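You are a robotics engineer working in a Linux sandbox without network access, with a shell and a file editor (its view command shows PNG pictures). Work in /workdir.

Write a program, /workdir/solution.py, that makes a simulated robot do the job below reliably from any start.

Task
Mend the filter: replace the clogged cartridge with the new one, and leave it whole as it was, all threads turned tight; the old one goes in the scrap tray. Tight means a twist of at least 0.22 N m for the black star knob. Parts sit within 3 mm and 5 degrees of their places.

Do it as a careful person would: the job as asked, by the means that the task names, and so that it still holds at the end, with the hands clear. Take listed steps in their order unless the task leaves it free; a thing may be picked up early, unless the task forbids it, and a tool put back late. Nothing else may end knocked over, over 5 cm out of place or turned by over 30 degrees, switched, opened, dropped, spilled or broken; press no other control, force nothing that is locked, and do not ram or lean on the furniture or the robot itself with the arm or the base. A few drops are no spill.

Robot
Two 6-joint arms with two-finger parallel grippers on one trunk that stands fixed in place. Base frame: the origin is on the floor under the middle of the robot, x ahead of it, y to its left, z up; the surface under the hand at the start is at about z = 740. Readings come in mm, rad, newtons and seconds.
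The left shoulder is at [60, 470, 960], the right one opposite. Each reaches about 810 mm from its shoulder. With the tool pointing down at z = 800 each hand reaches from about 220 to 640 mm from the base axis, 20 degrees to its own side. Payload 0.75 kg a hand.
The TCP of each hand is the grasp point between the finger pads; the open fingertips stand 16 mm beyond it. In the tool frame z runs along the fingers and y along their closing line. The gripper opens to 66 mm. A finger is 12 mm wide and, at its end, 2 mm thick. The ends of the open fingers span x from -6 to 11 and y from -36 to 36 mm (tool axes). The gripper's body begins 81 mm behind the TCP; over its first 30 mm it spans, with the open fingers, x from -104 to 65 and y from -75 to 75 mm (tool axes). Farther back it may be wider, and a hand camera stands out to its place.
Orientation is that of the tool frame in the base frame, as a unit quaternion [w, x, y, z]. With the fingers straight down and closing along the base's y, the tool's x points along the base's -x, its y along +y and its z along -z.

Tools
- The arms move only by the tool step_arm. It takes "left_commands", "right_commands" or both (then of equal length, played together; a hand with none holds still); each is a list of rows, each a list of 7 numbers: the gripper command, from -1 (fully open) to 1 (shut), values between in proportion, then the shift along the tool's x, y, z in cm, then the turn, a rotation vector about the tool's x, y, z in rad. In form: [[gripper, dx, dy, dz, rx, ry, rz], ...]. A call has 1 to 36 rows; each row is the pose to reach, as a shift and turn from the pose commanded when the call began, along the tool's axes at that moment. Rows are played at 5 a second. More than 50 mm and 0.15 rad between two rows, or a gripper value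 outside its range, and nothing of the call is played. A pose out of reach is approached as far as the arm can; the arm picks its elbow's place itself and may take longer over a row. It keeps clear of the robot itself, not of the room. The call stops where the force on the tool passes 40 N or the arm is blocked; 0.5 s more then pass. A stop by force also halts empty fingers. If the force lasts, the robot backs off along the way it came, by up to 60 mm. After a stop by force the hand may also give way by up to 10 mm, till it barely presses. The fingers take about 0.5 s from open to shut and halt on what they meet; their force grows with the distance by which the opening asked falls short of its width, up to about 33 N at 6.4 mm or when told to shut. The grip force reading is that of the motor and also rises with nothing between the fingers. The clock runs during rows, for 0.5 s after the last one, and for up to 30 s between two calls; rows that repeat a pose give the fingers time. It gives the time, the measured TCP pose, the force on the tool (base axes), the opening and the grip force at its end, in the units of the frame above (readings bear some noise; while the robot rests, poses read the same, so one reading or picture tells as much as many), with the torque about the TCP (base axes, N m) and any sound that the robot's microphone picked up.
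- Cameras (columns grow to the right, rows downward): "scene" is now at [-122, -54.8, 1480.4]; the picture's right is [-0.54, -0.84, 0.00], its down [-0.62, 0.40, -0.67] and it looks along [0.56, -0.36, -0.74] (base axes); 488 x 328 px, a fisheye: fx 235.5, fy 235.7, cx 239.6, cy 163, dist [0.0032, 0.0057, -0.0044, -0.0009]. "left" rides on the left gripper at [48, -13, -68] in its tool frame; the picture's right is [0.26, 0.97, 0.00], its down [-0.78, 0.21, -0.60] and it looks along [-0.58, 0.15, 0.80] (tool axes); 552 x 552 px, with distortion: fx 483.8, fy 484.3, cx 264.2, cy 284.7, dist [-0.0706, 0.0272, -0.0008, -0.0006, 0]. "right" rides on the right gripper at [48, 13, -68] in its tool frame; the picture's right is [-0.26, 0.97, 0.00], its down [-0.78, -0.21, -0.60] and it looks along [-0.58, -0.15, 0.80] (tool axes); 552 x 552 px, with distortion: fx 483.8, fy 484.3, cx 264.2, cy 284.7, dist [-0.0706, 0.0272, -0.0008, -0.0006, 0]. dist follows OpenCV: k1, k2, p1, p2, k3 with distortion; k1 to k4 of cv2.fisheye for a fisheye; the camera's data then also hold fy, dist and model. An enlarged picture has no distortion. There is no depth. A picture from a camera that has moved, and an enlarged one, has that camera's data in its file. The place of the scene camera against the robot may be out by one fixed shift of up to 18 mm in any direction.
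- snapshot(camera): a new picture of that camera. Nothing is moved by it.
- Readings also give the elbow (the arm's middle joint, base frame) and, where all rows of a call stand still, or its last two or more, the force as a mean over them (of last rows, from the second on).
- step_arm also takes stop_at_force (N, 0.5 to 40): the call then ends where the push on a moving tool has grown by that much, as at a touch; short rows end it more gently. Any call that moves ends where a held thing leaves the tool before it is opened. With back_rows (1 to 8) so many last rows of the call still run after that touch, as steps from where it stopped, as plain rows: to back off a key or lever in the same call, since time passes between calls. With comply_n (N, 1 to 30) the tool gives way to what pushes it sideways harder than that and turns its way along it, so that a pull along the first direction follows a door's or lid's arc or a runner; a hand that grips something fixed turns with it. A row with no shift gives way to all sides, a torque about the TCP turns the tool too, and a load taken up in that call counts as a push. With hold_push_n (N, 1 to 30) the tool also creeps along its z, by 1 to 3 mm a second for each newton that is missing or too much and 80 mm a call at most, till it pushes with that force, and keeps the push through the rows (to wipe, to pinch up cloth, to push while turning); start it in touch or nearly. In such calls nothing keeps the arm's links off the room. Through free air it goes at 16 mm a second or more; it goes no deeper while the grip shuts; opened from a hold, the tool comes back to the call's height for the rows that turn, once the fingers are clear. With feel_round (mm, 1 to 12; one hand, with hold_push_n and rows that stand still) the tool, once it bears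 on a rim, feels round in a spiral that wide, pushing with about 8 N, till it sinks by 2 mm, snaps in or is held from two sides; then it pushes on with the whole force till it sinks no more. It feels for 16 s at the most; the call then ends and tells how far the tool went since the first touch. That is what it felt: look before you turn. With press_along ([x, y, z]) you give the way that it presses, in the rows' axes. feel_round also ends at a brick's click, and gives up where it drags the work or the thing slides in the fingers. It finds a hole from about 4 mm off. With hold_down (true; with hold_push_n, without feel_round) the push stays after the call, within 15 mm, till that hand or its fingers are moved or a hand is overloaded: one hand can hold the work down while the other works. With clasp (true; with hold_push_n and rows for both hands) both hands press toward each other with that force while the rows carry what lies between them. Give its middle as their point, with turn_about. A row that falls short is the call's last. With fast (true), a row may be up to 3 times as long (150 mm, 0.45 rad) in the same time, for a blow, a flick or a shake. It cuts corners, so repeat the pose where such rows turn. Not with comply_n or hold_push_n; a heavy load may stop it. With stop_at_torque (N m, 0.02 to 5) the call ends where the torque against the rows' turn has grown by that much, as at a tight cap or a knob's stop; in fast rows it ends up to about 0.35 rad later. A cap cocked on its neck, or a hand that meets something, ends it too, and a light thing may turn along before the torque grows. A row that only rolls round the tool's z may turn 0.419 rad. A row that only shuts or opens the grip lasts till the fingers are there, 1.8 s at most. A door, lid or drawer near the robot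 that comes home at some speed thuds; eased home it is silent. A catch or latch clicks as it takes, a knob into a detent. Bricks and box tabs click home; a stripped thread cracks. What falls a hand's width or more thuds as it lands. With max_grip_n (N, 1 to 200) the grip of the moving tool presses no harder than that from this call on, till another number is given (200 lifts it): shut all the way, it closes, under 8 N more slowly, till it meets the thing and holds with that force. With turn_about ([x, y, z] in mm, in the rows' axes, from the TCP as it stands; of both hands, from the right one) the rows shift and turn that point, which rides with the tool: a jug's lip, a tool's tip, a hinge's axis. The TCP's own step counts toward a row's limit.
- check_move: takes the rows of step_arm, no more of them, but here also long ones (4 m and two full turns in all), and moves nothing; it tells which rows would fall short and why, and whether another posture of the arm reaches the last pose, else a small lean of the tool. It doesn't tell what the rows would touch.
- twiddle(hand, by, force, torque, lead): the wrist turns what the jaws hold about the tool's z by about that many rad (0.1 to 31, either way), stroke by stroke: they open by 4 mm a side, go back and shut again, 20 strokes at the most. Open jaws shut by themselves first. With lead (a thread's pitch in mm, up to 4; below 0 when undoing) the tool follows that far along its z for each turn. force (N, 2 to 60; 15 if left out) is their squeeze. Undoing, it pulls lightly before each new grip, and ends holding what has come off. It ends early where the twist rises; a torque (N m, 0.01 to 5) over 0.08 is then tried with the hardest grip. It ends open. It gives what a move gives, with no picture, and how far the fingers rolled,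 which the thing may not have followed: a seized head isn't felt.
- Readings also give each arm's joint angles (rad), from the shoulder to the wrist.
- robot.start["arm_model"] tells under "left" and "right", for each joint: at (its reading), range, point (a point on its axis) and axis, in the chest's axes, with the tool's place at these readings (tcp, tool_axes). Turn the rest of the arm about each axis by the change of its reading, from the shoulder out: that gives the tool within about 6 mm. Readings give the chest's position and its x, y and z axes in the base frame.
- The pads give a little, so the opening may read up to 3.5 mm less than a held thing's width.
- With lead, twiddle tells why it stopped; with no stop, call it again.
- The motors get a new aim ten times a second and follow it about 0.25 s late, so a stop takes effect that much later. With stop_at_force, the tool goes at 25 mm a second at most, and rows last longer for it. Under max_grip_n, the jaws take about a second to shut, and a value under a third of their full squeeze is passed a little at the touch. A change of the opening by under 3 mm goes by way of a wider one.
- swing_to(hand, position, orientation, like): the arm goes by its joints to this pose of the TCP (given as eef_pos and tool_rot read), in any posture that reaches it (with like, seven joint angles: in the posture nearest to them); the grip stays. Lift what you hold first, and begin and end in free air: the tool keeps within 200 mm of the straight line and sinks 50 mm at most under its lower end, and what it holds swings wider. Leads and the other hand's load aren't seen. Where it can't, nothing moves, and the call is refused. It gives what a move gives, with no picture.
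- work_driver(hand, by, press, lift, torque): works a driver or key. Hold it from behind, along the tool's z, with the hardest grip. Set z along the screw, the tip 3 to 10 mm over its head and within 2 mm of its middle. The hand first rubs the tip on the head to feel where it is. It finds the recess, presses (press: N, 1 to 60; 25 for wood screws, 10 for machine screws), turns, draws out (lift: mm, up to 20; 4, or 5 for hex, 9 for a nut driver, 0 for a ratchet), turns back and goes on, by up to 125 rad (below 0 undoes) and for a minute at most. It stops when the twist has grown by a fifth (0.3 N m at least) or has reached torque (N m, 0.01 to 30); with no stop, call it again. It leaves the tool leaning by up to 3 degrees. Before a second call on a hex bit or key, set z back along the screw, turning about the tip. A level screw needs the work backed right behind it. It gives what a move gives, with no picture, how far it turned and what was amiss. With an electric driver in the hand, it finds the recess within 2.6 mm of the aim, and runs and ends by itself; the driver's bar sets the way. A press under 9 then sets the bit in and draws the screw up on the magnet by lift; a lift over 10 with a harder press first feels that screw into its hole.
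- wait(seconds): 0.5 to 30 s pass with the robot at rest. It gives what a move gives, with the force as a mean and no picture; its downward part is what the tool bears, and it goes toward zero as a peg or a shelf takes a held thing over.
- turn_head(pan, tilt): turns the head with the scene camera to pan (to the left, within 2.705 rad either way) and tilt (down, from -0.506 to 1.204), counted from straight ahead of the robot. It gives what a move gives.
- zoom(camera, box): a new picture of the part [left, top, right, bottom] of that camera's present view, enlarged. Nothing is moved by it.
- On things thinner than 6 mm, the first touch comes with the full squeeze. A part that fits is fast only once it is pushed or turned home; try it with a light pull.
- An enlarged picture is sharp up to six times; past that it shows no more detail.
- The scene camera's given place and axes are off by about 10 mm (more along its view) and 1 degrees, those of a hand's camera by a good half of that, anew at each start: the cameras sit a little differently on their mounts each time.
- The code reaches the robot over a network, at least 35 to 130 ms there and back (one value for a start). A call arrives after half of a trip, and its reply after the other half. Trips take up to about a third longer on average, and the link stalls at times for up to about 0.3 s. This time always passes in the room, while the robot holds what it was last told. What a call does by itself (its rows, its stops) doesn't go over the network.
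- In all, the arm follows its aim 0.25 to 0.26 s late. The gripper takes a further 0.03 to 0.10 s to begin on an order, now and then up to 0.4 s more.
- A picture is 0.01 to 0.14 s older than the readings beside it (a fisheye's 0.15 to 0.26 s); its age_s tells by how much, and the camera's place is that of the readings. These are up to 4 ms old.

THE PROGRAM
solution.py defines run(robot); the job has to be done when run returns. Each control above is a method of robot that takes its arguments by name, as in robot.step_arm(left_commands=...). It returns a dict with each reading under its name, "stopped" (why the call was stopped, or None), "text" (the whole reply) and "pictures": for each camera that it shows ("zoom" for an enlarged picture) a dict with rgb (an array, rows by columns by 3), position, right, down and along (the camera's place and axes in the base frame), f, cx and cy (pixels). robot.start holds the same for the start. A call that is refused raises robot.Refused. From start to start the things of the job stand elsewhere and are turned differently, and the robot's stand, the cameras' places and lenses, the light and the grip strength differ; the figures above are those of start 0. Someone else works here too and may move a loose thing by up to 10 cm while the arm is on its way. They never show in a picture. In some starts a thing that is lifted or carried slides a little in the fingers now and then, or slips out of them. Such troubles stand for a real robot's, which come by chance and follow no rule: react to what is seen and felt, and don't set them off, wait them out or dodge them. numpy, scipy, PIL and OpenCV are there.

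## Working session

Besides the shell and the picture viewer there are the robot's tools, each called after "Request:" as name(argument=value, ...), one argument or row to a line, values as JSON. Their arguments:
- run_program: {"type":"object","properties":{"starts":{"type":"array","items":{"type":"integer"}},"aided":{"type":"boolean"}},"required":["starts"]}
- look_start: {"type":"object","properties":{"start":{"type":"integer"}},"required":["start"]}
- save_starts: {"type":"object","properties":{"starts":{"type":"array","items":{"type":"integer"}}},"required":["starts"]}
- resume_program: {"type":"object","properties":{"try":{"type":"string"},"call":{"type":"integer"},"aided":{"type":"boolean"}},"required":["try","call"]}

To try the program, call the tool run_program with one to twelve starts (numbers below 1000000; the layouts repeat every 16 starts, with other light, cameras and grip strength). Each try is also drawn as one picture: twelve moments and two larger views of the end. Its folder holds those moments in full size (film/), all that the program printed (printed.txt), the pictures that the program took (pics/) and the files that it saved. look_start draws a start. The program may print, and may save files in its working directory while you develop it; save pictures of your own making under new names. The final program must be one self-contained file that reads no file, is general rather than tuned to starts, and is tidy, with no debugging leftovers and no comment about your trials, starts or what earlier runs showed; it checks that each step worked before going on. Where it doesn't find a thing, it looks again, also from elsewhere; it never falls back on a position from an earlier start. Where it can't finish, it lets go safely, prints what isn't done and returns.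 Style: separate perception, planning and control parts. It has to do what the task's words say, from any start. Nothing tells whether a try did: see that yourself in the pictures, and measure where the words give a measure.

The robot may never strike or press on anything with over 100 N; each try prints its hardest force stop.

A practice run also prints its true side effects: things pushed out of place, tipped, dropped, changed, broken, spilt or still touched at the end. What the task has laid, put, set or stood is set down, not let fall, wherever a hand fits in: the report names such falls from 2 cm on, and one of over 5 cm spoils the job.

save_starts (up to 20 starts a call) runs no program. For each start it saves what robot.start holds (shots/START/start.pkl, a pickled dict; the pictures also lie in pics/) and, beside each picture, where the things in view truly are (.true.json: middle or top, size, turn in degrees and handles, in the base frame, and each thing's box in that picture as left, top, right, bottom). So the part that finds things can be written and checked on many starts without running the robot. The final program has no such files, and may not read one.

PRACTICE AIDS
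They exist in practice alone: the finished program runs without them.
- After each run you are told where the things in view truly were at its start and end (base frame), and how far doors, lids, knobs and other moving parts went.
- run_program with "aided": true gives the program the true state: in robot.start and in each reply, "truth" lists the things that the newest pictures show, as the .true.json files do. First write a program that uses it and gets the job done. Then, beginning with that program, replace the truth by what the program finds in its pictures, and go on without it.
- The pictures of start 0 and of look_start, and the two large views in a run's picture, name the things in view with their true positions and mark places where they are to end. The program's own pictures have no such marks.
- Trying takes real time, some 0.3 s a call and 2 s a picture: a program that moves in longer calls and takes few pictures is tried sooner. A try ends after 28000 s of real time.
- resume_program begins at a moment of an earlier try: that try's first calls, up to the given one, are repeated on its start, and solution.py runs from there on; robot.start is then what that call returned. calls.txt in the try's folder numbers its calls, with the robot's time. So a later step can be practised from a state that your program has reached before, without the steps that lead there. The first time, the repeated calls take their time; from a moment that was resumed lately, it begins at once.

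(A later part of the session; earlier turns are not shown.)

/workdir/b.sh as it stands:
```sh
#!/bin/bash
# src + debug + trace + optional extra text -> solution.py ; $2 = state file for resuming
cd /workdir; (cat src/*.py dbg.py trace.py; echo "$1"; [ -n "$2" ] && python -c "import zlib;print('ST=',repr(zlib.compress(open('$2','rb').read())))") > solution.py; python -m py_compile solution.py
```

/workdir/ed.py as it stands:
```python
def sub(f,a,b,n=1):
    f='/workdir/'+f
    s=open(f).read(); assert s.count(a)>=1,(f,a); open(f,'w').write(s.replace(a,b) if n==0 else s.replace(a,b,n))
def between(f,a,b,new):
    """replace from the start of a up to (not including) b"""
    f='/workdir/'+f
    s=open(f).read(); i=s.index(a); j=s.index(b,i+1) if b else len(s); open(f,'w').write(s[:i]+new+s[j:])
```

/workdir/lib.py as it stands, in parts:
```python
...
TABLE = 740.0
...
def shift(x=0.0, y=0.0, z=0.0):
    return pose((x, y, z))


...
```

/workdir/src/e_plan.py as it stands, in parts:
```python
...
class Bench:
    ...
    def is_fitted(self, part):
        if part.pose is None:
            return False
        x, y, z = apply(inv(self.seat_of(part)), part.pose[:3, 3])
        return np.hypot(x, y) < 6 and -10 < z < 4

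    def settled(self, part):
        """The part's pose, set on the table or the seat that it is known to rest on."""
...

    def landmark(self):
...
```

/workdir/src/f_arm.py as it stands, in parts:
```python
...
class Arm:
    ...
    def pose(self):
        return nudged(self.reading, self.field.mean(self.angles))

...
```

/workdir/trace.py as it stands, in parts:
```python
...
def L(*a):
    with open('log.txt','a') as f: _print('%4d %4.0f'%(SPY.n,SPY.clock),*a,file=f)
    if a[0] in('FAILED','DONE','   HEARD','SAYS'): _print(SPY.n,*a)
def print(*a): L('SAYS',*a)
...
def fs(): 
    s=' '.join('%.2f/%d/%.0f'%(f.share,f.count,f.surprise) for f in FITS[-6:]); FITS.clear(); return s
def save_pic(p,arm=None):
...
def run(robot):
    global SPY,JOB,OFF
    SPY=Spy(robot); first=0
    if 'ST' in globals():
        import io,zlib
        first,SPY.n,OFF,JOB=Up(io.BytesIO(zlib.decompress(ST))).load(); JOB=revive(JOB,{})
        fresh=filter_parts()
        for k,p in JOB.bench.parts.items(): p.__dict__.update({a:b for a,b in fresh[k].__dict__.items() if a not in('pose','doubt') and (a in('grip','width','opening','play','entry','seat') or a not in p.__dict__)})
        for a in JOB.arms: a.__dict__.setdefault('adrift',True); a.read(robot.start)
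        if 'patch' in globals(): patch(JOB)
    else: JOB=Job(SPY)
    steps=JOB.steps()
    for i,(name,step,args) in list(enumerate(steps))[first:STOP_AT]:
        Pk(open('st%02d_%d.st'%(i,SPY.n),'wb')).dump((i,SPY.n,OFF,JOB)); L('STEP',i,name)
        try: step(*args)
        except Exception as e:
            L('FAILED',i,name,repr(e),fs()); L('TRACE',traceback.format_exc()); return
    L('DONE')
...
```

Request:
run_program(
  starts=[5,7,8,9,10,12,14,15,16,20,22,29],
  aided=true,
)

```text
start 5: the program ran to its end; ended at 203 s after 66 calls; force stops 0; side effects: none; picture: runs/025_start5/film.png
truly, at the start (base frame, mm): cartridge middle [385.0, -191.0, 782.0], turned -130.0 degrees; filter hood middle [315.0, 70.0, 853.0], turned -90.0 degrees; black star knob middle [315.0, 128.0, 830.0], turned -90.0 degrees; black star knob middle [315.0, 12.0, 830.0], turned -90.0 degrees; scrap top [395.0, 320.0, 744.0], turned -90.0 degrees; scrap tray middle [395.0, 320.0, 755.0], turned -90.0 degrees; leaflet middle [638.0, -32.0, 873.0], turned -103.0 degrees
truly, at the end (base frame, mm): cartridge middle [385.0, -191.0, 782.0], turned -130.0 degrees; filter hood middle [315.0, 70.0, 853.0], turned -90.0 degrees; black star knob middle [273.0, 237.0, 752.0], turned 178.0 degrees; black star knob middle [315.0, 12.0, 830.0], turned -90.0 degrees; scrap tray middle [395.0, 320.0, 755.0], turned -90.0 degrees; leaflet middle [638.0, -32.0, 873.0], turned -103.0 degrees
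66 FAILED 1 take off the left knob TypeError("can't multiply sequence by non-int of type 'numpy.bool'") 
66 SAYS   File "solution.py", line 1308, in spot
    where, fit = sight(picture, part.shape, self.bench.settled(part), doubt, others)
                                            ~~~~~~~~~~~~~~~~~~^^^^^^
  File "solution.py", line 747, in settled
    levels = [TABLE] + [TABLE + part.seat] * (self.is_fitted(part) and not part.aside)
                       ~~~~~~~~~~~~~~~~~~~~^~~~~~~~~~~~~~~~~~~~~~~~~~~~~~~~~~~~~~~~~~~
TypeError: can't multiply sequence by non-int of type 'numpy.bool'

start 7: the program ran to its end; ended at 222 s after 72 calls; force stops 0; side effects: none; picture: runs/025_start7/film.png
truly, at the start (base frame, mm): cartridge middle [295.0, -124.0, 782.0], turned 76.0 degrees; filter hood middle [415.0, 70.0, 853.0], turned -90.0 degrees; black star knob middle [415.0, 128.0, 830.0], turned -90.0 degrees; black star knob middle [415.0, 12.0, 830.0], turned -90.0 degrees; scrap top [495.0, 320.0, 744.0], turned -90.0 degrees; scrap tray middle [495.0, 320.0, 755.0], turned -90.0 degrees; leaflet middle [718.0, -5.0, 873.0], turned -86.0 degrees
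truly, at the end (base frame, mm): cartridge middle [295.0, -124.0, 782.0], turned 76.0 degrees; filter hood middle [415.0, 70.0, 853.0], turned -90.0 degrees; black star knob middle [343.0, 244.0, 752.0], turned -90.0 degrees; black star knob middle [415.0, 12.0, 830.0], turned -90.0 degrees; scrap tray middle [495.0, 320.0, 755.0], turned -90.0 degrees; leaflet middle [718.0, -5.0, 873.0], turned -86.0 degrees
72 FAILED 1 take off the left knob TypeError("can't multiply sequence by non-int of type 'numpy.bool'") 
72 SAYS   File "solution.py", line 1308, in spot
    where, fit = sight(picture, part.shape, self.bench.settled(part), doubt, others)
                                            ~~~~~~~~~~~~~~~~~~^^^^^^
  File "solution.py", line 747, in settled
    levels = [TABLE] + [TABLE + part.seat] * (self.is_fitted(part) and not part.aside)
                       ~~~~~~~~~~~~~~~~~~~~^~~~~~~~~~~~~~~~~~~~~~~~~~~~~~~~~~~~~~~~~~~
TypeError: can't multiply sequence by non-int of type 'numpy.bool'

start 8: the program ran to its end; ended at 223 s after 74 calls; force stops 0; side effects: none; picture: runs/025_start8/film.png
truly, at the start (base frame, mm): cartridge middle [473.0, -265.0, 782.0], turned -90.0 degrees; filter hood middle [415.0, 70.0, 853.0], turned -90.0 degrees; black star knob middle [415.0, 128.0, 830.0], turned -90.0 degrees; black star knob middle [415.0, 12.0, 830.0], turned -90.0 degrees; scrap top [495.0, 320.0, 744.0], turned -90.0 degrees; scrap tray middle [495.0, 320.0, 755.0], turned -90.0 degrees
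truly, at the end (base frame, mm): cartridge middle [473.0, -265.0, 782.0], turned -90.0 degrees; filter hood middle [415.0, 70.0, 853.0], turned -90.0 degrees; black star knob middle [345.0, 251.0, 752.0], turned -39.0 degrees; black star knob middle [415.0, 12.0, 830.0], turned -90.0 degrees; scrap tray middle [495.0, 320.0, 755.0], turned -90.0 degrees
74 FAILED 1 take off the left knob TypeError("can't multiply sequence by non-int of type 'numpy.bool'") 
74 SAYS   File "solution.py", line 1308, in spot
    where, fit = sight(picture, part.shape, self.bench.settled(part), doubt, others)
                                            ~~~~~~~~~~~~~~~~~~^^^^^^
  File "solution.py", line 747, in settled
    levels = [TABLE] + [TABLE + part.seat] * (self.is_fitted(part) and not part.aside)
                       ~~~~~~~~~~~~~~~~~~~~^~~~~~~~~~~~~~~~~~~~~~~~~~~~~~~~~~~~~~~~~~~
TypeError: can't multiply sequence by non-int of type 'numpy.bool'

start 9: the program ran to its end; ended at 208 s after 72 calls; force stops 0; side effects: none; picture: runs/025_start9/film.png
truly, at the start (base frame, mm): cartridge middle [418.0, -181.0, 782.0], turned -9.0 degrees; filter hood middle [365.0, -30.0, 853.0], turned -90.0 degrees; black star knob middle [365.0, 28.0, 830.0], turned -90.0 degrees; black star knob middle [365.0, -88.0, 830.0], turned -90.0 degrees; scrap top [445.0, 220.0, 744.0], turned -90.0 degrees; scrap tray middle [445.0, 220.0, 755.0], turned -90.0 degrees; leaflet middle [723.0, -34.0, 873.0], turned -90.0 degrees
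truly, at the end (base frame, mm): cartridge middle [418.0, -181.0, 782.0], turned -9.0 degrees; filter hood middle [365.0, -30.0, 853.0], turned -90.0 degrees; black star knob middle [296.0, 141.0, 752.0], turned 37.0 degrees; black star knob middle [365.0, -88.0, 830.0], turned -90.0 degrees; scrap tray middle [445.0, 220.0, 755.0], turned -90.0 degrees
72 FAILED 1 take off the left knob TypeError("can't multiply sequence by non-int of type 'numpy.bool'") 
72 SAYS   File "solution.py", line 1308, in spot
    where, fit = sight(picture, part.shape, self.bench.settled(part), doubt, others)
                                            ~~~~~~~~~~~~~~~~~~^^^^^^
  File "solution.py", line 747, in settled
    levels = [TABLE] + [TABLE + part.seat] * (self.is_fitted(part) and not part.aside)
                       ~~~~~~~~~~~~~~~~~~~~^~~~~~~~~~~~~~~~~~~~~~~~~~~~~~~~~~~~~~~~~~~
TypeError: can't multiply sequence by non-int of type 'numpy.bool'

start 10: the program ran to its end; ended at 204 s after 69 calls; force stops 0; side effects: none; picture: runs/025_start10/film.png
truly, at the start (base frame, mm): cartridge middle [513.0, -220.0, 782.0], turned -23.0 degrees; filter hood middle [365.0, -30.0, 853.0], turned -90.0 degrees; black star knob middle [365.0, 28.0, 830.0], turned -90.0 degrees; black star knob middle [365.0, -88.0, 830.0], turned -90.0 degrees; scrap top [445.0, 220.0, 744.0], turned -90.0 degrees; scrap tray middle [445.0, 220.0, 755.0], turned -90.0 degrees; leaflet middle [648.0, 107.0, 873.0], turned -88.0 degrees
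truly, at the end (base frame, mm): cartridge middle [513.0, -220.0, 782.0], turned -23.0 degrees; filter hood middle [365.0, -30.0, 853.0], turned -90.0 degrees; black star knob middle [305.0, 145.0, 752.0], turned 109.0 degrees; black star knob middle [365.0, -88.0, 830.0], turned -90.0 degrees; scrap tray middle [445.0, 220.0, 755.0], turned -90.0 degrees; leaflet middle [648.0, 107.0, 873.0], turned -88.0 degrees
69 FAILED 1 take off the left knob TypeError("can't multiply sequence by non-int of type 'numpy.bool'") 
69 SAYS   File "solution.py", line 1308, in spot
    where, fit = sight(picture, part.shape, self.bench.settled(part), doubt, others)
                                            ~~~~~~~~~~~~~~~~~~^^^^^^
  File "solution.py", line 747, in settled
    levels = [TABLE] + [TABLE + part.seat] * (self.is_fitted(part) and not part.aside)
                       ~~~~~~~~~~~~~~~~~~~~^~~~~~~~~~~~~~~~~~~~~~~~~~~~~~~~~~~~~~~~~~~
TypeError: can't multiply sequence by non-int of type 'numpy.bool'

start 12: the program ran to its end; ended at 203 s after 68 calls; force stops 0; side effects: none; picture: runs/025_start12/film.png
truly, at the start (base frame, mm): cartridge middle [472.0, -285.0, 782.0], turned 54.0 degrees; filter hood middle [365.0, 20.0, 853.0], turned -90.0 degrees; black star knob middle [365.0, 78.0, 830.0], turned -90.0 degrees; black star knob middle [365.0, -38.0, 830.0], turned -90.0 degrees; scrap top [445.0, 270.0, 744.0], turned -90.0 degrees; scrap tray middle [445.0, 270.0, 755.0], turned -90.0 degrees; leaflet middle [692.0, -47.0, 873.0], turned -78.0 degrees
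truly, at the end (base frame, mm): cartridge middle [472.0, -285.0, 782.0], turned 54.0 degrees; filter hood middle [365.0, 20.0, 853.0], turned -90.0 degrees; black star knob middle [294.0, 196.0, 752.0], turned 16.0 degrees; black star knob middle [365.0, -38.0, 830.0], turned -90.0 degrees; scrap tray middle [445.0, 270.0, 755.0], turned -90.0 degrees
68 FAILED 1 take off the left knob TypeError("can't multiply sequence by non-int of type 'numpy.bool'") 
68 SAYS   File "solution.py", line 1308, in spot
    where, fit = sight(picture, part.shape, self.bench.settled(part), doubt, others)
                                            ~~~~~~~~~~~~~~~~~~^^^^^^
  File "solution.py", line 747, in settled
    levels = [TABLE] + [TABLE + part.seat] * (self.is_fitted(part) and not part.aside)
                       ~~~~~~~~~~~~~~~~~~~~^~~~~~~~~~~~~~~~~~~~~~~~~~~~~~~~~~~~~~~~~~~
TypeError: can't multiply sequence by non-int of type 'numpy.bool'

start 14: the program ran to its end; ended at 222 s after 67 calls; force stops 0; side effects: none; picture: runs/025_start14/film.png
truly, at the start (base frame, mm): cartridge middle [361.0, -263.0, 782.0], turned -127.0 degrees; filter hood middle [315.0, 20.0, 853.0], turned -90.0 degrees; black star knob middle [315.0, 78.0, 830.0], turned -90.0 degrees; black star knob middle [315.0, -38.0, 830.0], turned -90.0 degrees; scrap top [395.0, 270.0, 744.0], turned -90.0 degrees; scrap tray middle [395.0, 270.0, 755.0], turned -90.0 degrees; leaflet middle [595.0, -100.0, 873.0], turned -69.0 degrees
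truly, at the end (base frame, mm): cartridge middle [361.0, -263.0, 782.0], turned -127.0 degrees; filter hood middle [315.0, 20.0, 853.0], turned -90.0 degrees; black star knob middle [272.0, 179.0, 752.0], turned -31.0 degrees; black star knob middle [315.0, -38.0, 830.0], turned -90.0 degrees; scrap tray middle [395.0, 270.0, 755.0], turned -90.0 degrees; leaflet middle [595.0, -100.0, 873.0], turned -69.0 degrees
67 FAILED 1 take off the left knob TypeError("can't multiply sequence by non-int of type 'numpy.bool'") 1.00/29/0
67 SAYS   File "solution.py", line 1308, in spot
    where, fit = sight(picture, part.shape, self.bench.settled(part), doubt, others)
                                            ~~~~~~~~~~~~~~~~~~^^^^^^
  File "solution.py", line 747, in settled
    levels = [TABLE] + [TABLE + part.seat] * (self.is_fitted(part) and not part.aside)
                       ~~~~~~~~~~~~~~~~~~~~^~~~~~~~~~~~~~~~~~~~~~~~~~~~~~~~~~~~~~~~~~~
TypeError: can't multiply sequence by non-int of type 'numpy.bool'

start 15: the program ran to its end; ended at 204 s after 69 calls; force stops 0; side effects: none; picture: runs/025_start15/film.png
truly, at the start (base frame, mm): cartridge middle [460.0, 11.0, 782.0], turned 63.0 degrees; filter hood middle [315.0, 20.0, 853.0], turned -90.0 degrees; black star knob middle [315.0, 78.0, 830.0], turned -90.0 degrees; black star knob middle [315.0, -38.0, 830.0], turned -90.0 degrees; scrap top [395.0, 270.0, 744.0], turned -90.0 degrees; scrap tray middle [395.0, 270.0, 755.0], turned -90.0 degrees; leaflet middle [659.0, -32.0, 873.0], turned -88.0 degrees
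truly, at the end (base frame, mm): cartridge middle [460.0, 11.0, 782.0], turned 63.0 degrees; filter hood middle [315.0, 20.0, 853.0], turned -90.0 degrees; black star knob middle [280.0, 237.0, 752.0], turned -28.0 degrees; black star knob middle [315.0, -38.0, 830.0], turned -90.0 degrees; scrap tray middle [395.0, 270.0, 755.0], turned -90.0 degrees
69 FAILED 1 take off the left knob TypeError("can't multiply sequence by non-int of type 'numpy.bool'") 
69 SAYS   File "solution.py", line 1308, in spot
    where, fit = sight(picture, part.shape, self.bench.settled(part), doubt, others)
                                            ~~~~~~~~~~~~~~~~~~^^^^^^
  File "solution.py", line 747, in settled
    levels = [TABLE] + [TABLE + part.seat] * (self.is_fitted(part) and not part.aside)
                       ~~~~~~~~~~~~~~~~~~~~^~~~~~~~~~~~~~~~~~~~~~~~~~~~~~~~~~~~~~~~~~~
TypeError: can't multiply sequence by non-int of type 'numpy.bool'

start 16: the program ran to its end; ended at 348 s after 90 calls; force stops 0; side effects: none; picture: runs/025_start16/film.png
truly, at the start (base frame, mm): cartridge middle [337.0, -256.0, 782.0], turned -34.0 degrees; filter hood middle [365.0, -80.0, 853.0], turned -90.0 degrees; black star knob middle [365.0, -22.0, 830.0], turned -90.0 degrees; black star knob middle [365.0, -138.0, 830.0], turned -90.0 degrees; scrap top [445.0, 170.0, 744.0], turned -90.0 degrees; scrap tray middle [445.0, 170.0, 755.0], turned -90.0 degrees; leaflet middle [660.0, -113.0, 873.0], turned -97.0 degrees
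truly, at the end (base frame, mm): cartridge middle [337.0, -256.0, 782.0], turned -34.0 degrees; filter hood middle [365.0, -80.0, 853.0], turned -90.0 degrees; black star knob middle [301.0, 97.0, 752.0], turned 41.0 degrees; black star knob middle [365.0, -138.0, 830.0], turned -90.0 degrees; scrap tray middle [445.0, 170.0, 755.0], turned -90.0 degrees; leaflet middle [660.0, -113.0, 873.0], turned -97.0 degrees
90 FAILED 1 take off the left knob TypeError("can't multiply sequence by non-int of type 'numpy.bool'") 
90 SAYS   File "solution.py", line 1308, in spot
    where, fit = sight(picture, part.shape, self.bench.settled(part), doubt, others)
                                            ~~~~~~~~~~~~~~~~~~^^^^^^
  File "solution.py", line 747, in settled
    levels = [TABLE] + [TABLE + part.seat] * (self.is_fitted(part) and not part.aside)
                       ~~~~~~~~~~~~~~~~~~~~^~~~~~~~~~~~~~~~~~~~~~~~~~~~~~~~~~~~~~~~~~~
TypeError: can't multiply sequence by non-int of type 'numpy.bool'

start 20: the program ran to its end; ended at 366 s after 98 calls; force stops 0; side effects: none; picture: runs/025_start20/film.png
truly, at the start (base frame, mm): cartridge middle [341.0, -156.0, 782.0], turned 16.0 degrees; filter hood middle [465.0, -80.0, 853.0], turned -90.0 degrees; black star knob middle [465.0, -22.0, 830.0], turned -90.0 degrees; black star knob middle [465.0, -138.0, 830.0], turned -90.0 degrees; scrap top [545.0, 170.0, 744.0], turned -90.0 degrees; scrap tray middle [545.0, 170.0, 755.0], turned -90.0 degrees
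truly, at the end (base frame, mm): cartridge middle [341.0, -156.0, 782.0], turned 16.0 degrees; filter hood middle [465.0, -80.0, 853.0], turned -90.0 degrees; black star knob middle [360.0, 133.0, 752.0], turned 87.0 degrees; black star knob middle [465.0, -138.0, 830.0], turned -90.0 degrees; scrap tray middle [545.0, 170.0, 755.0], turned -90.0 degrees; leaflet middle [743.0, -48.0, 873.0], turned -94.0 degrees
98 FAILED 1 take off the left knob TypeError("can't multiply sequence by non-int of type 'numpy.bool'") 
98 SAYS   File "solution.py", line 1308, in spot
    where, fit = sight(picture, part.shape, self.bench.settled(part), doubt, others)
                                            ~~~~~~~~~~~~~~~~~~^^^^^^
  File "solution.py", line 747, in settled
    levels = [TABLE] + [TABLE + part.seat] * (self.is_fitted(part) and not part.aside)
                       ~~~~~~~~~~~~~~~~~~~~^~~~~~~~~~~~~~~~~~~~~~~~~~~~~~~~~~~~~~~~~~~
TypeError: can't multiply sequence by non-int of type 'numpy.bool'

start 22: the program ran to its end; ended at 211 s after 73 calls; force stops 0; side effects: none; picture: runs/025_start22/film.png
truly, at the start (base frame, mm): cartridge middle [302.0, -198.0, 782.0], turned 92.0 degrees; filter hood middle [415.0, -30.0, 853.0], turned -90.0 degrees; black star knob middle [415.0, 28.0, 830.0], turned -90.0 degrees; black star knob middle [415.0, -88.0, 830.0], turned -90.0 degrees; scrap top [495.0, 220.0, 744.0], turned -90.0 degrees; leaflet middle [619.0, -136.0, 873.0], turned -81.0 degrees; scrap tray middle [495.0, 220.0, 755.0], turned -90.0 degrees
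truly, at the end (base frame, mm): cartridge middle [302.0, -198.0, 782.0], turned 92.0 degrees; filter hood middle [415.0, -30.0, 853.0], turned -90.0 degrees; black star knob middle [343.0, 141.0, 752.0], turned 90.0 degrees; black star knob middle [415.0, -88.0, 830.0], turned -90.0 degrees; scrap tray middle [495.0, 220.0, 755.0], turned -90.0 degrees; leaflet middle [619.0, -136.0, 873.0], turned -81.0 degrees
73 FAILED 1 take off the left knob TypeError("can't multiply sequence by non-int of type 'numpy.bool'") 
73 SAYS   File "solution.py", line 1308, in spot
    where, fit = sight(picture, part.shape, self.bench.settled(part), doubt, others)
                                            ~~~~~~~~~~~~~~~~~~^^^^^^
  File "solution.py", line 747, in settled
    levels = [TABLE] + [TABLE + part.seat] * (self.is_fitted(part) and not part.aside)
                       ~~~~~~~~~~~~~~~~~~~~^~~~~~~~~~~~~~~~~~~~~~~~~~~~~~~~~~~~~~~~~~~
TypeError: can't multiply sequence by non-int of type 'numpy.bool'

start 29: the program ran to its end; ended at 208 s after 67 calls; force stops 0; side effects: none; picture: runs/025_start29/film.png
truly, at the start (base frame, mm): cartridge middle [377.0, -77.0, 782.0], turned 141.0 degrees; filter hood middle [465.0, 70.0, 853.0], turned -90.0 degrees; black star knob middle [465.0, 128.0, 830.0], turned -90.0 degrees; black star knob middle [465.0, 12.0, 830.0], turned -90.0 degrees; scrap top [545.0, 320.0, 744.0], turned -90.0 degrees; scrap tray middle [545.0, 320.0, 755.0], turned -90.0 degrees
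truly, at the end (base frame, mm): cartridge middle [377.0, -77.0, 782.0], turned 141.0 degrees; filter hood middle [465.0, 70.0, 853.0], turned -90.0 degrees; black star knob middle [389.0, 245.0, 752.0], turned 143.0 degrees; black star knob middle [465.0, 12.0, 830.0], turned -90.0 degrees; scrap tray middle [545.0, 320.0, 755.0], turned -90.0 degrees
67 FAILED 1 take off the left knob TypeError("can't multiply sequence by non-int of type 'numpy.bool'") 
67 SAYS   File "solution.py", line 1308, in spot
    where, fit = sight(picture, part.shape, self.bench.settled(part), doubt, others)
                                            ~~~~~~~~~~~~~~~~~~^^^^^^
  File "solution.py", line 747, in settled
    levels = [TABLE] + [TABLE + part.seat] * (self.is_fitted(part) and not part.aside)
                       ~~~~~~~~~~~~~~~~~~~~^~~~~~~~~~~~~~~~~~~~~~~~~~~~~~~~~~~~~~~~~~~
TypeError: can't multiply sequence by non-int of type 'numpy.bool'
```

```bash
cd /workdir; python - <<'EOF'
from ed import *
sub('src/e_plan.py','''        levels = [TABLE] + [TABLE + part.seat] * (self.is_fitted(part) and not part.aside)
        rises = [level - part.pose[2, 3] for level in levels if abs(level - part.pose[2, 3]) < 3.5]
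        return shift(z=sum(rises)) @ part.pose
''','''        rise = TABLE + (part.seat if self.is_fitted(part) and not part.aside else 0) - part.pose[2, 3]
        return shift(z=rise if abs(rise) < 3.5 else 0) @ part.pose
''')
sub('trace.py',"print(''.join(traceback.format_exc().splitlines(True)[-7:])) if not isinstance(e,(Trouble,Lost)) else 0","L('TRACE',traceback.format_exc())")
EOF
./b.sh ""
```

```text
(no output)
```

Request:
run_program(
  starts=[5],
  aided=true,
)

```text
start 5: the program ran to its end; ended at 1053 s after 410 calls; force stops 0; side effects: none; picture: runs/026_start5/film.png
truly, at the start (base frame, mm): cartridge middle [385.0, -191.0, 782.0], turned -130.0 degrees; filter hood middle [315.0, 70.0, 853.0], turned -90.0 degrees; black star knob middle [315.0, 128.0, 830.0], turned -90.0 degrees; black star knob middle [315.0, 12.0, 830.0], turned -90.0 degrees; scrap top [395.0, 320.0, 744.0], turned -90.0 degrees; scrap tray middle [395.0, 320.0, 755.0], turned -90.0 degrees; leaflet middle [638.0, -32.0, 873.0], turned -103.0 degrees
truly, at the end (base frame, mm): pressure plate middle [315.0, 70.0, 847.0], turned -128.0 degrees; filter hood middle [315.0, 70.0, 853.0], turned -90.0 degrees; black star knob middle [315.0, 128.0, 830.0], turned 101.0 degrees; black star knob middle [315.0, 12.0, 830.0], turned 129.0 degrees; clogged cartridge middle [395.0, 319.0, 786.0], turned -48.0 degrees; scrap top [395.0, 320.0, 744.0], turned -90.0 degrees; scrap tray middle [395.0, 320.0, 755.0], turned -90.0 degrees
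solution.py:439: RuntimeWarning: overflow encountered in square
  near = np.exp(-cv2.distanceTransform(apart.astype(np.uint8), cv2.DIST_L2, 3) ** 2 / 18)
198 SAYS Looking again: the pressure plate is not where it was.
410 DONE
```

```bash
cd /workdir; grep -n -B8 -A10 'Looking again' runs/026_start5/log.txt | cut -c1-190
```

```text
115- 188  521    loc 0.84/45/2 -
116- 189  524    settle [-0.8  0.1 -1.1] err [-0.9 -1.   0.8] tilt 0
117- 190  526    push 1.0 miss [ 0.3 -1.  -2.5] F [-2.3 -5.2 -1.8] err [-0.8 -1.2  1. ] tilt 0
118- 191  529    push 1.5 miss [0.5 0.  1.9] F [-2.8 -4.6  3.9] err [-0.7 -1.1  0.4] tilt 1
119- 195  534    loc 0.77/77/4 [-0.3  0.2  0.   0.   0.   0.1]
120- 195  534    spot new cartridge 0.70/88/1 [320.9  71.9  16.7] hand [-0.1 -0.7 40.2] err [-0.5 -0.8  1.2] tilt 0
121- 195  534 STEP 8 fit the pressure plate
122- 195  534   approach pressure plate left cost 1.1 pitch 0 facing -15 -> [321.4  72.7 833. ] -60
123: 198  544 SAYS Looking again: the pressure plate is not where it was.
124- 201  548   found pressure plate 0.00/0/0 0.00/76/0 0.95/59/1 [486.3 266.  740. ] err [-3.   1.3  0. ] tilt 0
125- 201  548   approach pressure plate left cost 1.5 pitch 0 facing 22 -> [321.4  72.7 833. ] -60
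126- 203  552    spot pressure plate 0.00/0/0 0.79/75/1 [488.7 266.7   0.4] hand [-3.8 -2.  44.3] err [-0.6  2.   0.4] tilt 0
127- 206  556    spot pressure plate 0.00/0/0 0.78/60/0 [488.8 267.    0.3] hand [ 0.  -0.4 -0.7] err [-0.5  2.2  0.3] tilt 0
128- 207  558   grasped 14.5
129- 210  564    grip 0.83/41/0 0.78/41/5 0.73/41/20 0.50/40/22 0.31/45/7 0.83/41/1 [ 0.   0.1  0.2  0.  -0.  -0. ] w 14.5 err [-0.4 -0.2 -0. ] tilt 0
130- 210  564    loc 0.79/96/1 [-0. -0.  0. -0.  0. -0.]
131- 211  566    settle [-0.1 -0.8 -2. ] err [-0.   0.2 -0. ] tilt 0
132- 212  566    grip 0.78/41/0 0.78/41/6 0.68/41/21 0.33/45/2 0.29/45/8 0.78/41/1 [ 0.  -0.  -0.  -0.1  0.  -0. ] w 14.5 err [-0.   0.3 -0. ] tilt 0
133- 212  566    loc 0.84/98/2 [-0.  0.  0.  0.  0. -0.]
```

```bash
cd /workdir; grep 'spot pressure' runs/026_start5/log.txt | cut -c1-150|head -4; python - <<'EOF'
from ed import *
sub('src/c_vision.py','''                near = np.exp(-cv2.distanceTransform(apart.astype(np.uint8), cv2.DIST_L2, 3) ** 2 / 18)
''','''                distance = np.minimum(cv2.distanceTransform(apart.astype(np.uint8), cv2.DIST_L2, 3), 30)
                near = np.exp(-distance ** 2 / 18)
''')
sub('trace.py',"FITS[-6:]","FITS[-2:]")
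EOF
./b.sh ""
```

```text
 143  444    spot pressure plate 0.87/60/0 [321.3  72.7  93.6] hand [-1.1  2.2 44.4] err [-0.1 -0.   0.6] tilt 0
 146  448    spot pressure plate 0.77/47/0 [321.2  72.8  93.3] hand [ 0.8 -0.6  0.6] err [-0.2  0.   0.3] tilt 0
 156  465    spot pressure plate 0.00/0/0 0.72/76/0 [539.7 339.5   0.2] hand [-1.2  0.3 43.1] err [-1.7  1.8  0.2] tilt 0
 203  552    spot pressure plate 0.00/0/0 0.79/75/1 [488.7 266.7   0.4] hand [-3.8 -2.  44.3] err [-0.6  2.   0.4] tilt 0
```

Request:
run_program(
  starts=[7,8,9,10,12,14,15,16,20,22,29,19],
  aided=true,
)

```text
start 7: the program ran to its end; ended at 1484 s after 533 calls; force stops 0; side effects: none; picture: runs/027_start7/film.png
truly, at the start (base frame, mm): cartridge middle [295.0, -124.0, 782.0], turned 76.0 degrees; filter hood middle [415.0, 70.0, 853.0], turned -90.0 degrees; black star knob middle [415.0, 128.0, 830.0], turned -90.0 degrees; black star knob middle [415.0, 12.0, 830.0], turned -90.0 degrees; scrap top [495.0, 320.0, 744.0], turned -90.0 degrees; scrap tray middle [495.0, 320.0, 755.0], turned -90.0 degrees; leaflet middle [718.0, -5.0, 873.0], turned -86.0 degrees
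truly, at the end (base frame, mm): pressure plate middle [415.0, 70.0, 847.0], turned -90.0 degrees; filter spring middle [414.0, 70.0, 856.0], turned -92.0 degrees; filter hood middle [415.0, 71.0, 853.0], turned -90.0 degrees; black star knob middle [415.0, 128.0, 830.0], turned 101.0 degrees; black star knob middle [415.0, 12.0, 830.0], turned 84.0 degrees; clogged cartridge middle [493.0, 322.0, 786.0], turned -61.0 degrees; scrap top [495.0, 320.0, 744.0], turned -90.0 degrees; scrap tray middle [495.0, 320.0, 755.0], turned -90.0 degrees
533 DONE

start 8: the program ran to its end; ended at 285 s after 118 calls; force stops 0; side effects: none; picture: runs/027_start8/film.png
truly, at the start (base frame, mm): cartridge middle [473.0, -265.0, 782.0], turned -90.0 degrees; filter hood middle [415.0, 70.0, 853.0], turned -90.0 degrees; black star knob middle [415.0, 128.0, 830.0], turned -90.0 degrees; black star knob middle [415.0, 12.0, 830.0], turned -90.0 degrees; scrap top [495.0, 320.0, 744.0], turned -90.0 degrees; scrap tray middle [495.0, 320.0, 755.0], turned -90.0 degrees
truly, at the end (base frame, mm): cartridge middle [473.0, -265.0, 782.0], turned -90.0 degrees; filter hood middle [415.0, 70.0, 853.0], turned -90.0 degrees; black star knob middle [368.0, 153.0, 760.0], turned 123.0 degrees; black star knob middle [415.0, 12.0, 830.0], turned -90.0 degrees; scrap top [495.0, 320.0, 744.0], turned -90.0 degrees; scrap tray middle [495.0, 320.0, 755.0], turned -90.0 degrees
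89    HEARD heard: thud
89 SAYS Looking again: the left knob slipped out of the fingers.
95 SAYS Looking again: the left knob is not where it was.
100 SAYS Looking again: the left knob is not where it was.
105 SAYS Looking again: the left knob is not where it was.
110 SAYS Looking again: the left knob is not where it was.
115 SAYS Looking again: the left knob is not where it was.
118 FAILED 1 take off the left knob Trouble('the left knob keeps getting away')

start 9: the program ran to its end; ended at 1069 s after 411 calls; force stops 0; side effects: none; picture: runs/027_start9/film.png
truly, at the start (base frame, mm): cartridge middle [418.0, -181.0, 782.0], turned -9.0 degrees; filter hood middle [365.0, -30.0, 853.0], turned -90.0 degrees; black star knob middle [365.0, 28.0, 830.0], turned -90.0 degrees; black star knob middle [365.0, -88.0, 830.0], turned -90.0 degrees; scrap top [445.0, 220.0, 744.0], turned -90.0 degrees; scrap tray middle [445.0, 220.0, 755.0], turned -90.0 degrees; leaflet middle [723.0, -34.0, 873.0], turned -90.0 degrees
truly, at the end (base frame, mm): filter hood middle [365.0, -30.0, 853.0], turned -90.0 degrees; black star knob middle [365.0, 28.0, 830.0], turned 42.0 degrees; black star knob middle [365.0, -88.0, 830.0], turned 117.0 degrees; clogged cartridge middle [445.0, 219.0, 786.0], turned -60.0 degrees; scrap top [445.0, 220.0, 744.0], turned -90.0 degrees
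411 DONE

start 10: the program ran to its end; ended at 1054 s after 412 calls; force stops 0; side effects: none; picture: runs/027_start10/film.png
truly, at the start (base frame, mm): cartridge middle [513.0, -220.0, 782.0], turned -23.0 degrees; filter hood middle [365.0, -30.0, 853.0], turned -90.0 degrees; black star knob middle [365.0, 28.0, 830.0], turned -90.0 degrees; black star knob middle [365.0, -88.0, 830.0], turned -90.0 degrees; scrap top [445.0, 220.0, 744.0], turned -90.0 degrees; scrap tray middle [445.0, 220.0, 755.0], turned -90.0 degrees; leaflet middle [648.0, 107.0, 873.0], turned -88.0 degrees
truly, at the end (base frame, mm): filter hood middle [365.0, -30.0, 853.0], turned -90.0 degrees; black star knob middle [365.0, 28.0, 830.0], turned 61.0 degrees; black star knob middle [365.0, -88.0, 830.0], turned 138.0 degrees; clogged cartridge middle [443.0, 220.0, 786.0], turned -64.0 degrees; scrap top [445.0, 220.0, 744.0], turned -90.0 degrees
412 DONE

start 12: the program ran to its end; ended at 1050 s after 390 calls; force stops 0; side effects: none; picture: runs/027_start12/film.png
truly, at the start (base frame, mm): cartridge middle [472.0, -285.0, 782.0], turned 54.0 degrees; filter hood middle [365.0, 20.0, 853.0], turned -90.0 degrees; black star knob middle [365.0, 78.0, 830.0], turned -90.0 degrees; black star knob middle [365.0, -38.0, 830.0], turned -90.0 degrees; scrap top [445.0, 270.0, 744.0], turned -90.0 degrees; scrap tray middle [445.0, 270.0, 755.0], turned -90.0 degrees; leaflet middle [692.0, -47.0, 873.0], turned -78.0 degrees
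truly, at the end (base frame, mm): filter hood middle [365.0, 20.0, 853.0], turned -89.0 degrees; black star knob middle [365.0, 78.0, 830.0], turned 37.0 degrees; black star knob middle [365.0, -38.0, 830.0], turned 64.0 degrees; clogged cartridge middle [441.0, 269.0, 786.0], turned -68.0 degrees; scrap top [445.0, 270.0, 744.0], turned -90.0 degrees; scrap tray middle [445.0, 270.0, 755.0], turned -90.0 degrees
390 DONE

start 14: the program ran to its end; ended at 1088 s after 396 calls; force stops 0; side effects: none; picture: runs/027_start14/film.png
truly, at the start (base frame, mm): cartridge middle [361.0, -263.0, 782.0], turned -127.0 degrees; filter hood middle [315.0, 20.0, 853.0], turned -90.0 degrees; black star knob middle [315.0, 78.0, 830.0], turned -90.0 degrees; black star knob middle [315.0, -38.0, 830.0], turned -90.0 degrees; scrap top [395.0, 270.0, 744.0], turned -90.0 degrees; scrap tray middle [395.0, 270.0, 755.0], turned -90.0 degrees; leaflet middle [595.0, -100.0, 873.0], turned -69.0 degrees
truly, at the end (base frame, mm): pressure plate middle [315.0, 19.0, 847.0], turned -89.0 degrees; filter hood middle [315.0, 20.0, 853.0], turned -90.0 degrees; black star knob middle [315.0, 78.0, 830.0], turned 62.0 degrees; black star knob middle [315.0, -38.0, 830.0], turned -13.0 degrees; clogged cartridge middle [394.0, 269.0, 786.0], turned -60.0 degrees; scrap top [395.0, 270.0, 744.0], turned -90.0 degrees; scrap tray middle [395.0, 270.0, 755.0], turned -90.0 degrees
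396 DONE

start 15: the program ran to its end; ended at 563 s after 211 calls; force stops 0; side effects: none; picture: runs/027_start15/film.png
truly, at the start (base frame, mm): cartridge middle [460.0, 11.0, 782.0], turned 63.0 degrees; filter hood middle [315.0, 20.0, 853.0], turned -90.0 degrees; black star knob middle [315.0, 78.0, 830.0], turned -90.0 degrees; black star knob middle [315.0, -38.0, 830.0], turned -90.0 degrees; scrap top [395.0, 270.0, 744.0], turned -90.0 degrees; scrap tray middle [395.0, 270.0, 755.0], turned -90.0 degrees; leaflet middle [659.0, -32.0, 873.0], turned -88.0 degrees
truly, at the end (base frame, mm): cartridge middle [315.0, 20.0, 798.0], turned 50.0 degrees; pressure plate middle [288.0, -137.0, 754.0], turned -144.0 degrees; filter hood middle [446.0, -257.0, 783.0], turned -90.0 degrees; black star knob middle [278.0, 238.0, 752.0], turned -33.0 degrees; black star knob middle [324.0, -160.0, 752.0], turned 95.0 degrees; clogged cartridge middle [392.0, 271.0, 786.0], turned -60.0 degrees; scrap top [395.0, 270.0, 744.0], turned -90.0 degrees; scrap tray middle [395.0, 270.0, 755.0], turned -90.0 degrees
203 SAYS Looking again: the pressure plate slipped out of the fingers.
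211 FAILED 8 fit the pressure plate Trouble('the pressure plate cannot be found') 0.41/79/0 0.38/79/0

start 16: the program ran to its end; ended at 1216 s after 431 calls; force stops 0; side effects: none; picture: runs/027_start16/film.png
truly, at the start (base frame, mm): cartridge middle [337.0, -256.0, 782.0], turned -34.0 degrees; filter hood middle [365.0, -80.0, 853.0], turned -90.0 degrees; black star knob middle [365.0, -22.0, 830.0], turned -90.0 degrees; black star knob middle [365.0, -138.0, 830.0], turned -90.0 degrees; scrap top [445.0, 170.0, 744.0], turned -90.0 degrees; scrap tray middle [445.0, 170.0, 755.0], turned -90.0 degrees; leaflet middle [660.0, -113.0, 873.0], turned -97.0 degrees
truly, at the end (base frame, mm): filter hood middle [365.0, -81.0, 853.0], turned -90.0 degrees; black star knob middle [365.0, -22.0, 830.0], turned 70.0 degrees; black star knob middle [365.0, -138.0, 830.0], turned -132.0 degrees; clogged cartridge middle [445.0, 168.0, 786.0], turned -67.0 degrees; scrap top [445.0, 170.0, 744.0], turned -90.0 degrees
431 DONE

start 20: the program ran to its end; ended at 1383 s after 463 calls; force stops 0; side effects: none; picture: runs/027_start20/film.png
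truly, at the start (base frame, mm): cartridge middle [341.0, -156.0, 782.0], turned 16.0 degrees; filter hood middle [465.0, -80.0, 853.0], turned -90.0 degrees; black star knob middle [465.0, -22.0, 830.0], turned -90.0 degrees; black star knob middle [465.0, -138.0, 830.0], turned -90.0 degrees; scrap top [545.0, 170.0, 744.0], turned -90.0 degrees; scrap tray middle [545.0, 170.0, 755.0], turned -90.0 degrees
truly, at the end (base frame, mm): filter spring middle [466.0, -80.0, 856.0], turned -91.0 degrees; filter hood middle [466.0, -80.0, 853.0], turned -90.0 degrees; black star knob middle [465.0, -22.0, 830.0], turned -12.0 degrees; black star knob middle [465.0, -138.0, 830.0], turned 124.0 degrees; clogged cartridge middle [543.0, 168.0, 786.0], turned -68.0 degrees; scrap top [545.0, 170.0, 744.0], turned -90.0 degrees
463 DONE

start 22: the program ran to its end; ended at 1105 s after 435 calls; force stops 0; side effects: none; picture: runs/027_start22/film.png
truly, at the start (base frame, mm): cartridge middle [302.0, -198.0, 782.0], turned 92.0 degrees; filter hood middle [415.0, -30.0, 853.0], turned -90.0 degrees; black star knob middle [415.0, 28.0, 830.0], turned -90.0 degrees; black star knob middle [415.0, -88.0, 830.0], turned -90.0 degrees; scrap top [495.0, 220.0, 744.0], turned -90.0 degrees; leaflet middle [619.0, -136.0, 873.0], turned -81.0 degrees; scrap tray middle [495.0, 220.0, 755.0], turned -90.0 degrees
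truly, at the end (base frame, mm): filter hood middle [415.0, -30.0, 853.0], turned -90.0 degrees; black star knob middle [415.0, 28.0, 830.0], turned 127.0 degrees; black star knob middle [415.0, -88.0, 830.0], turned -174.0 degrees; clogged cartridge middle [496.0, 220.0, 786.0], turned -67.0 degrees; scrap top [495.0, 220.0, 744.0], turned -90.0 degrees
435 DONE

start 29: the program ran to its end; ended at 1399 s after 472 calls; force stops 0; side effects: none; picture: runs/027_start29/film.png
truly, at the start (base frame, mm): cartridge middle [377.0, -77.0, 782.0], turned 141.0 degrees; filter hood middle [465.0, 70.0, 853.0], turned -90.0 degrees; black star knob middle [465.0, 128.0, 830.0], turned -90.0 degrees; black star knob middle [465.0, 12.0, 830.0], turned -90.0 degrees; scrap top [545.0, 320.0, 744.0], turned -90.0 degrees; scrap tray middle [545.0, 320.0, 755.0], turned -90.0 degrees
truly, at the end (base frame, mm): pressure plate middle [464.0, 70.0, 847.0], turned -90.0 degrees; filter spring middle [464.0, 70.0, 856.0], turned -90.0 degrees; filter hood middle [465.0, 70.0, 853.0], turned -90.0 degrees; black star knob middle [465.0, 128.0, 830.0], turned -34.0 degrees; black star knob middle [465.0, 12.0, 830.0], turned -125.0 degrees; clogged cartridge middle [544.0, 321.0, 786.0], turned -60.0 degrees; scrap top [546.0, 320.0, 744.0], turned -90.0 degrees; scrap tray middle [546.0, 320.0, 755.0], turned -90.0 degrees
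472 DONE

start 19: the program ran to its end; ended at 1449 s after 514 calls; force stops 0; side effects: none; picture: runs/027_start19/film.png
truly, at the start (base frame, mm): cartridge middle [406.0, -196.0, 782.0], turned -116.0 degrees; filter hood middle [415.0, 70.0, 853.0], turned -90.0 degrees; black star knob middle [415.0, 128.0, 830.0], turned -90.0 degrees; black star knob middle [415.0, 12.0, 830.0], turned -90.0 degrees; scrap top [495.0, 320.0, 744.0], turned -90.0 degrees; scrap tray middle [495.0, 320.0, 755.0], turned -90.0 degrees; leaflet middle [701.0, -30.0, 873.0], turned -88.0 degrees
truly, at the end (base frame, mm): pressure plate middle [415.0, 70.0, 847.0], turned -90.0 degrees; filter spring middle [415.0, 71.0, 856.0], turned -90.0 degrees; filter hood middle [415.0, 71.0, 853.0], turned -90.0 degrees; black star knob middle [415.0, 128.0, 830.0], turned 10.0 degrees; black star knob middle [415.0, 12.0, 830.0], turned 125.0 degrees; clogged cartridge middle [495.0, 320.0, 786.0], turned -67.0 degrees; scrap top [495.0, 320.0, 744.0], turned -90.0 degrees; scrap tray middle [495.0, 320.0, 755.0], turned -90.0 degrees
514 DONE
```

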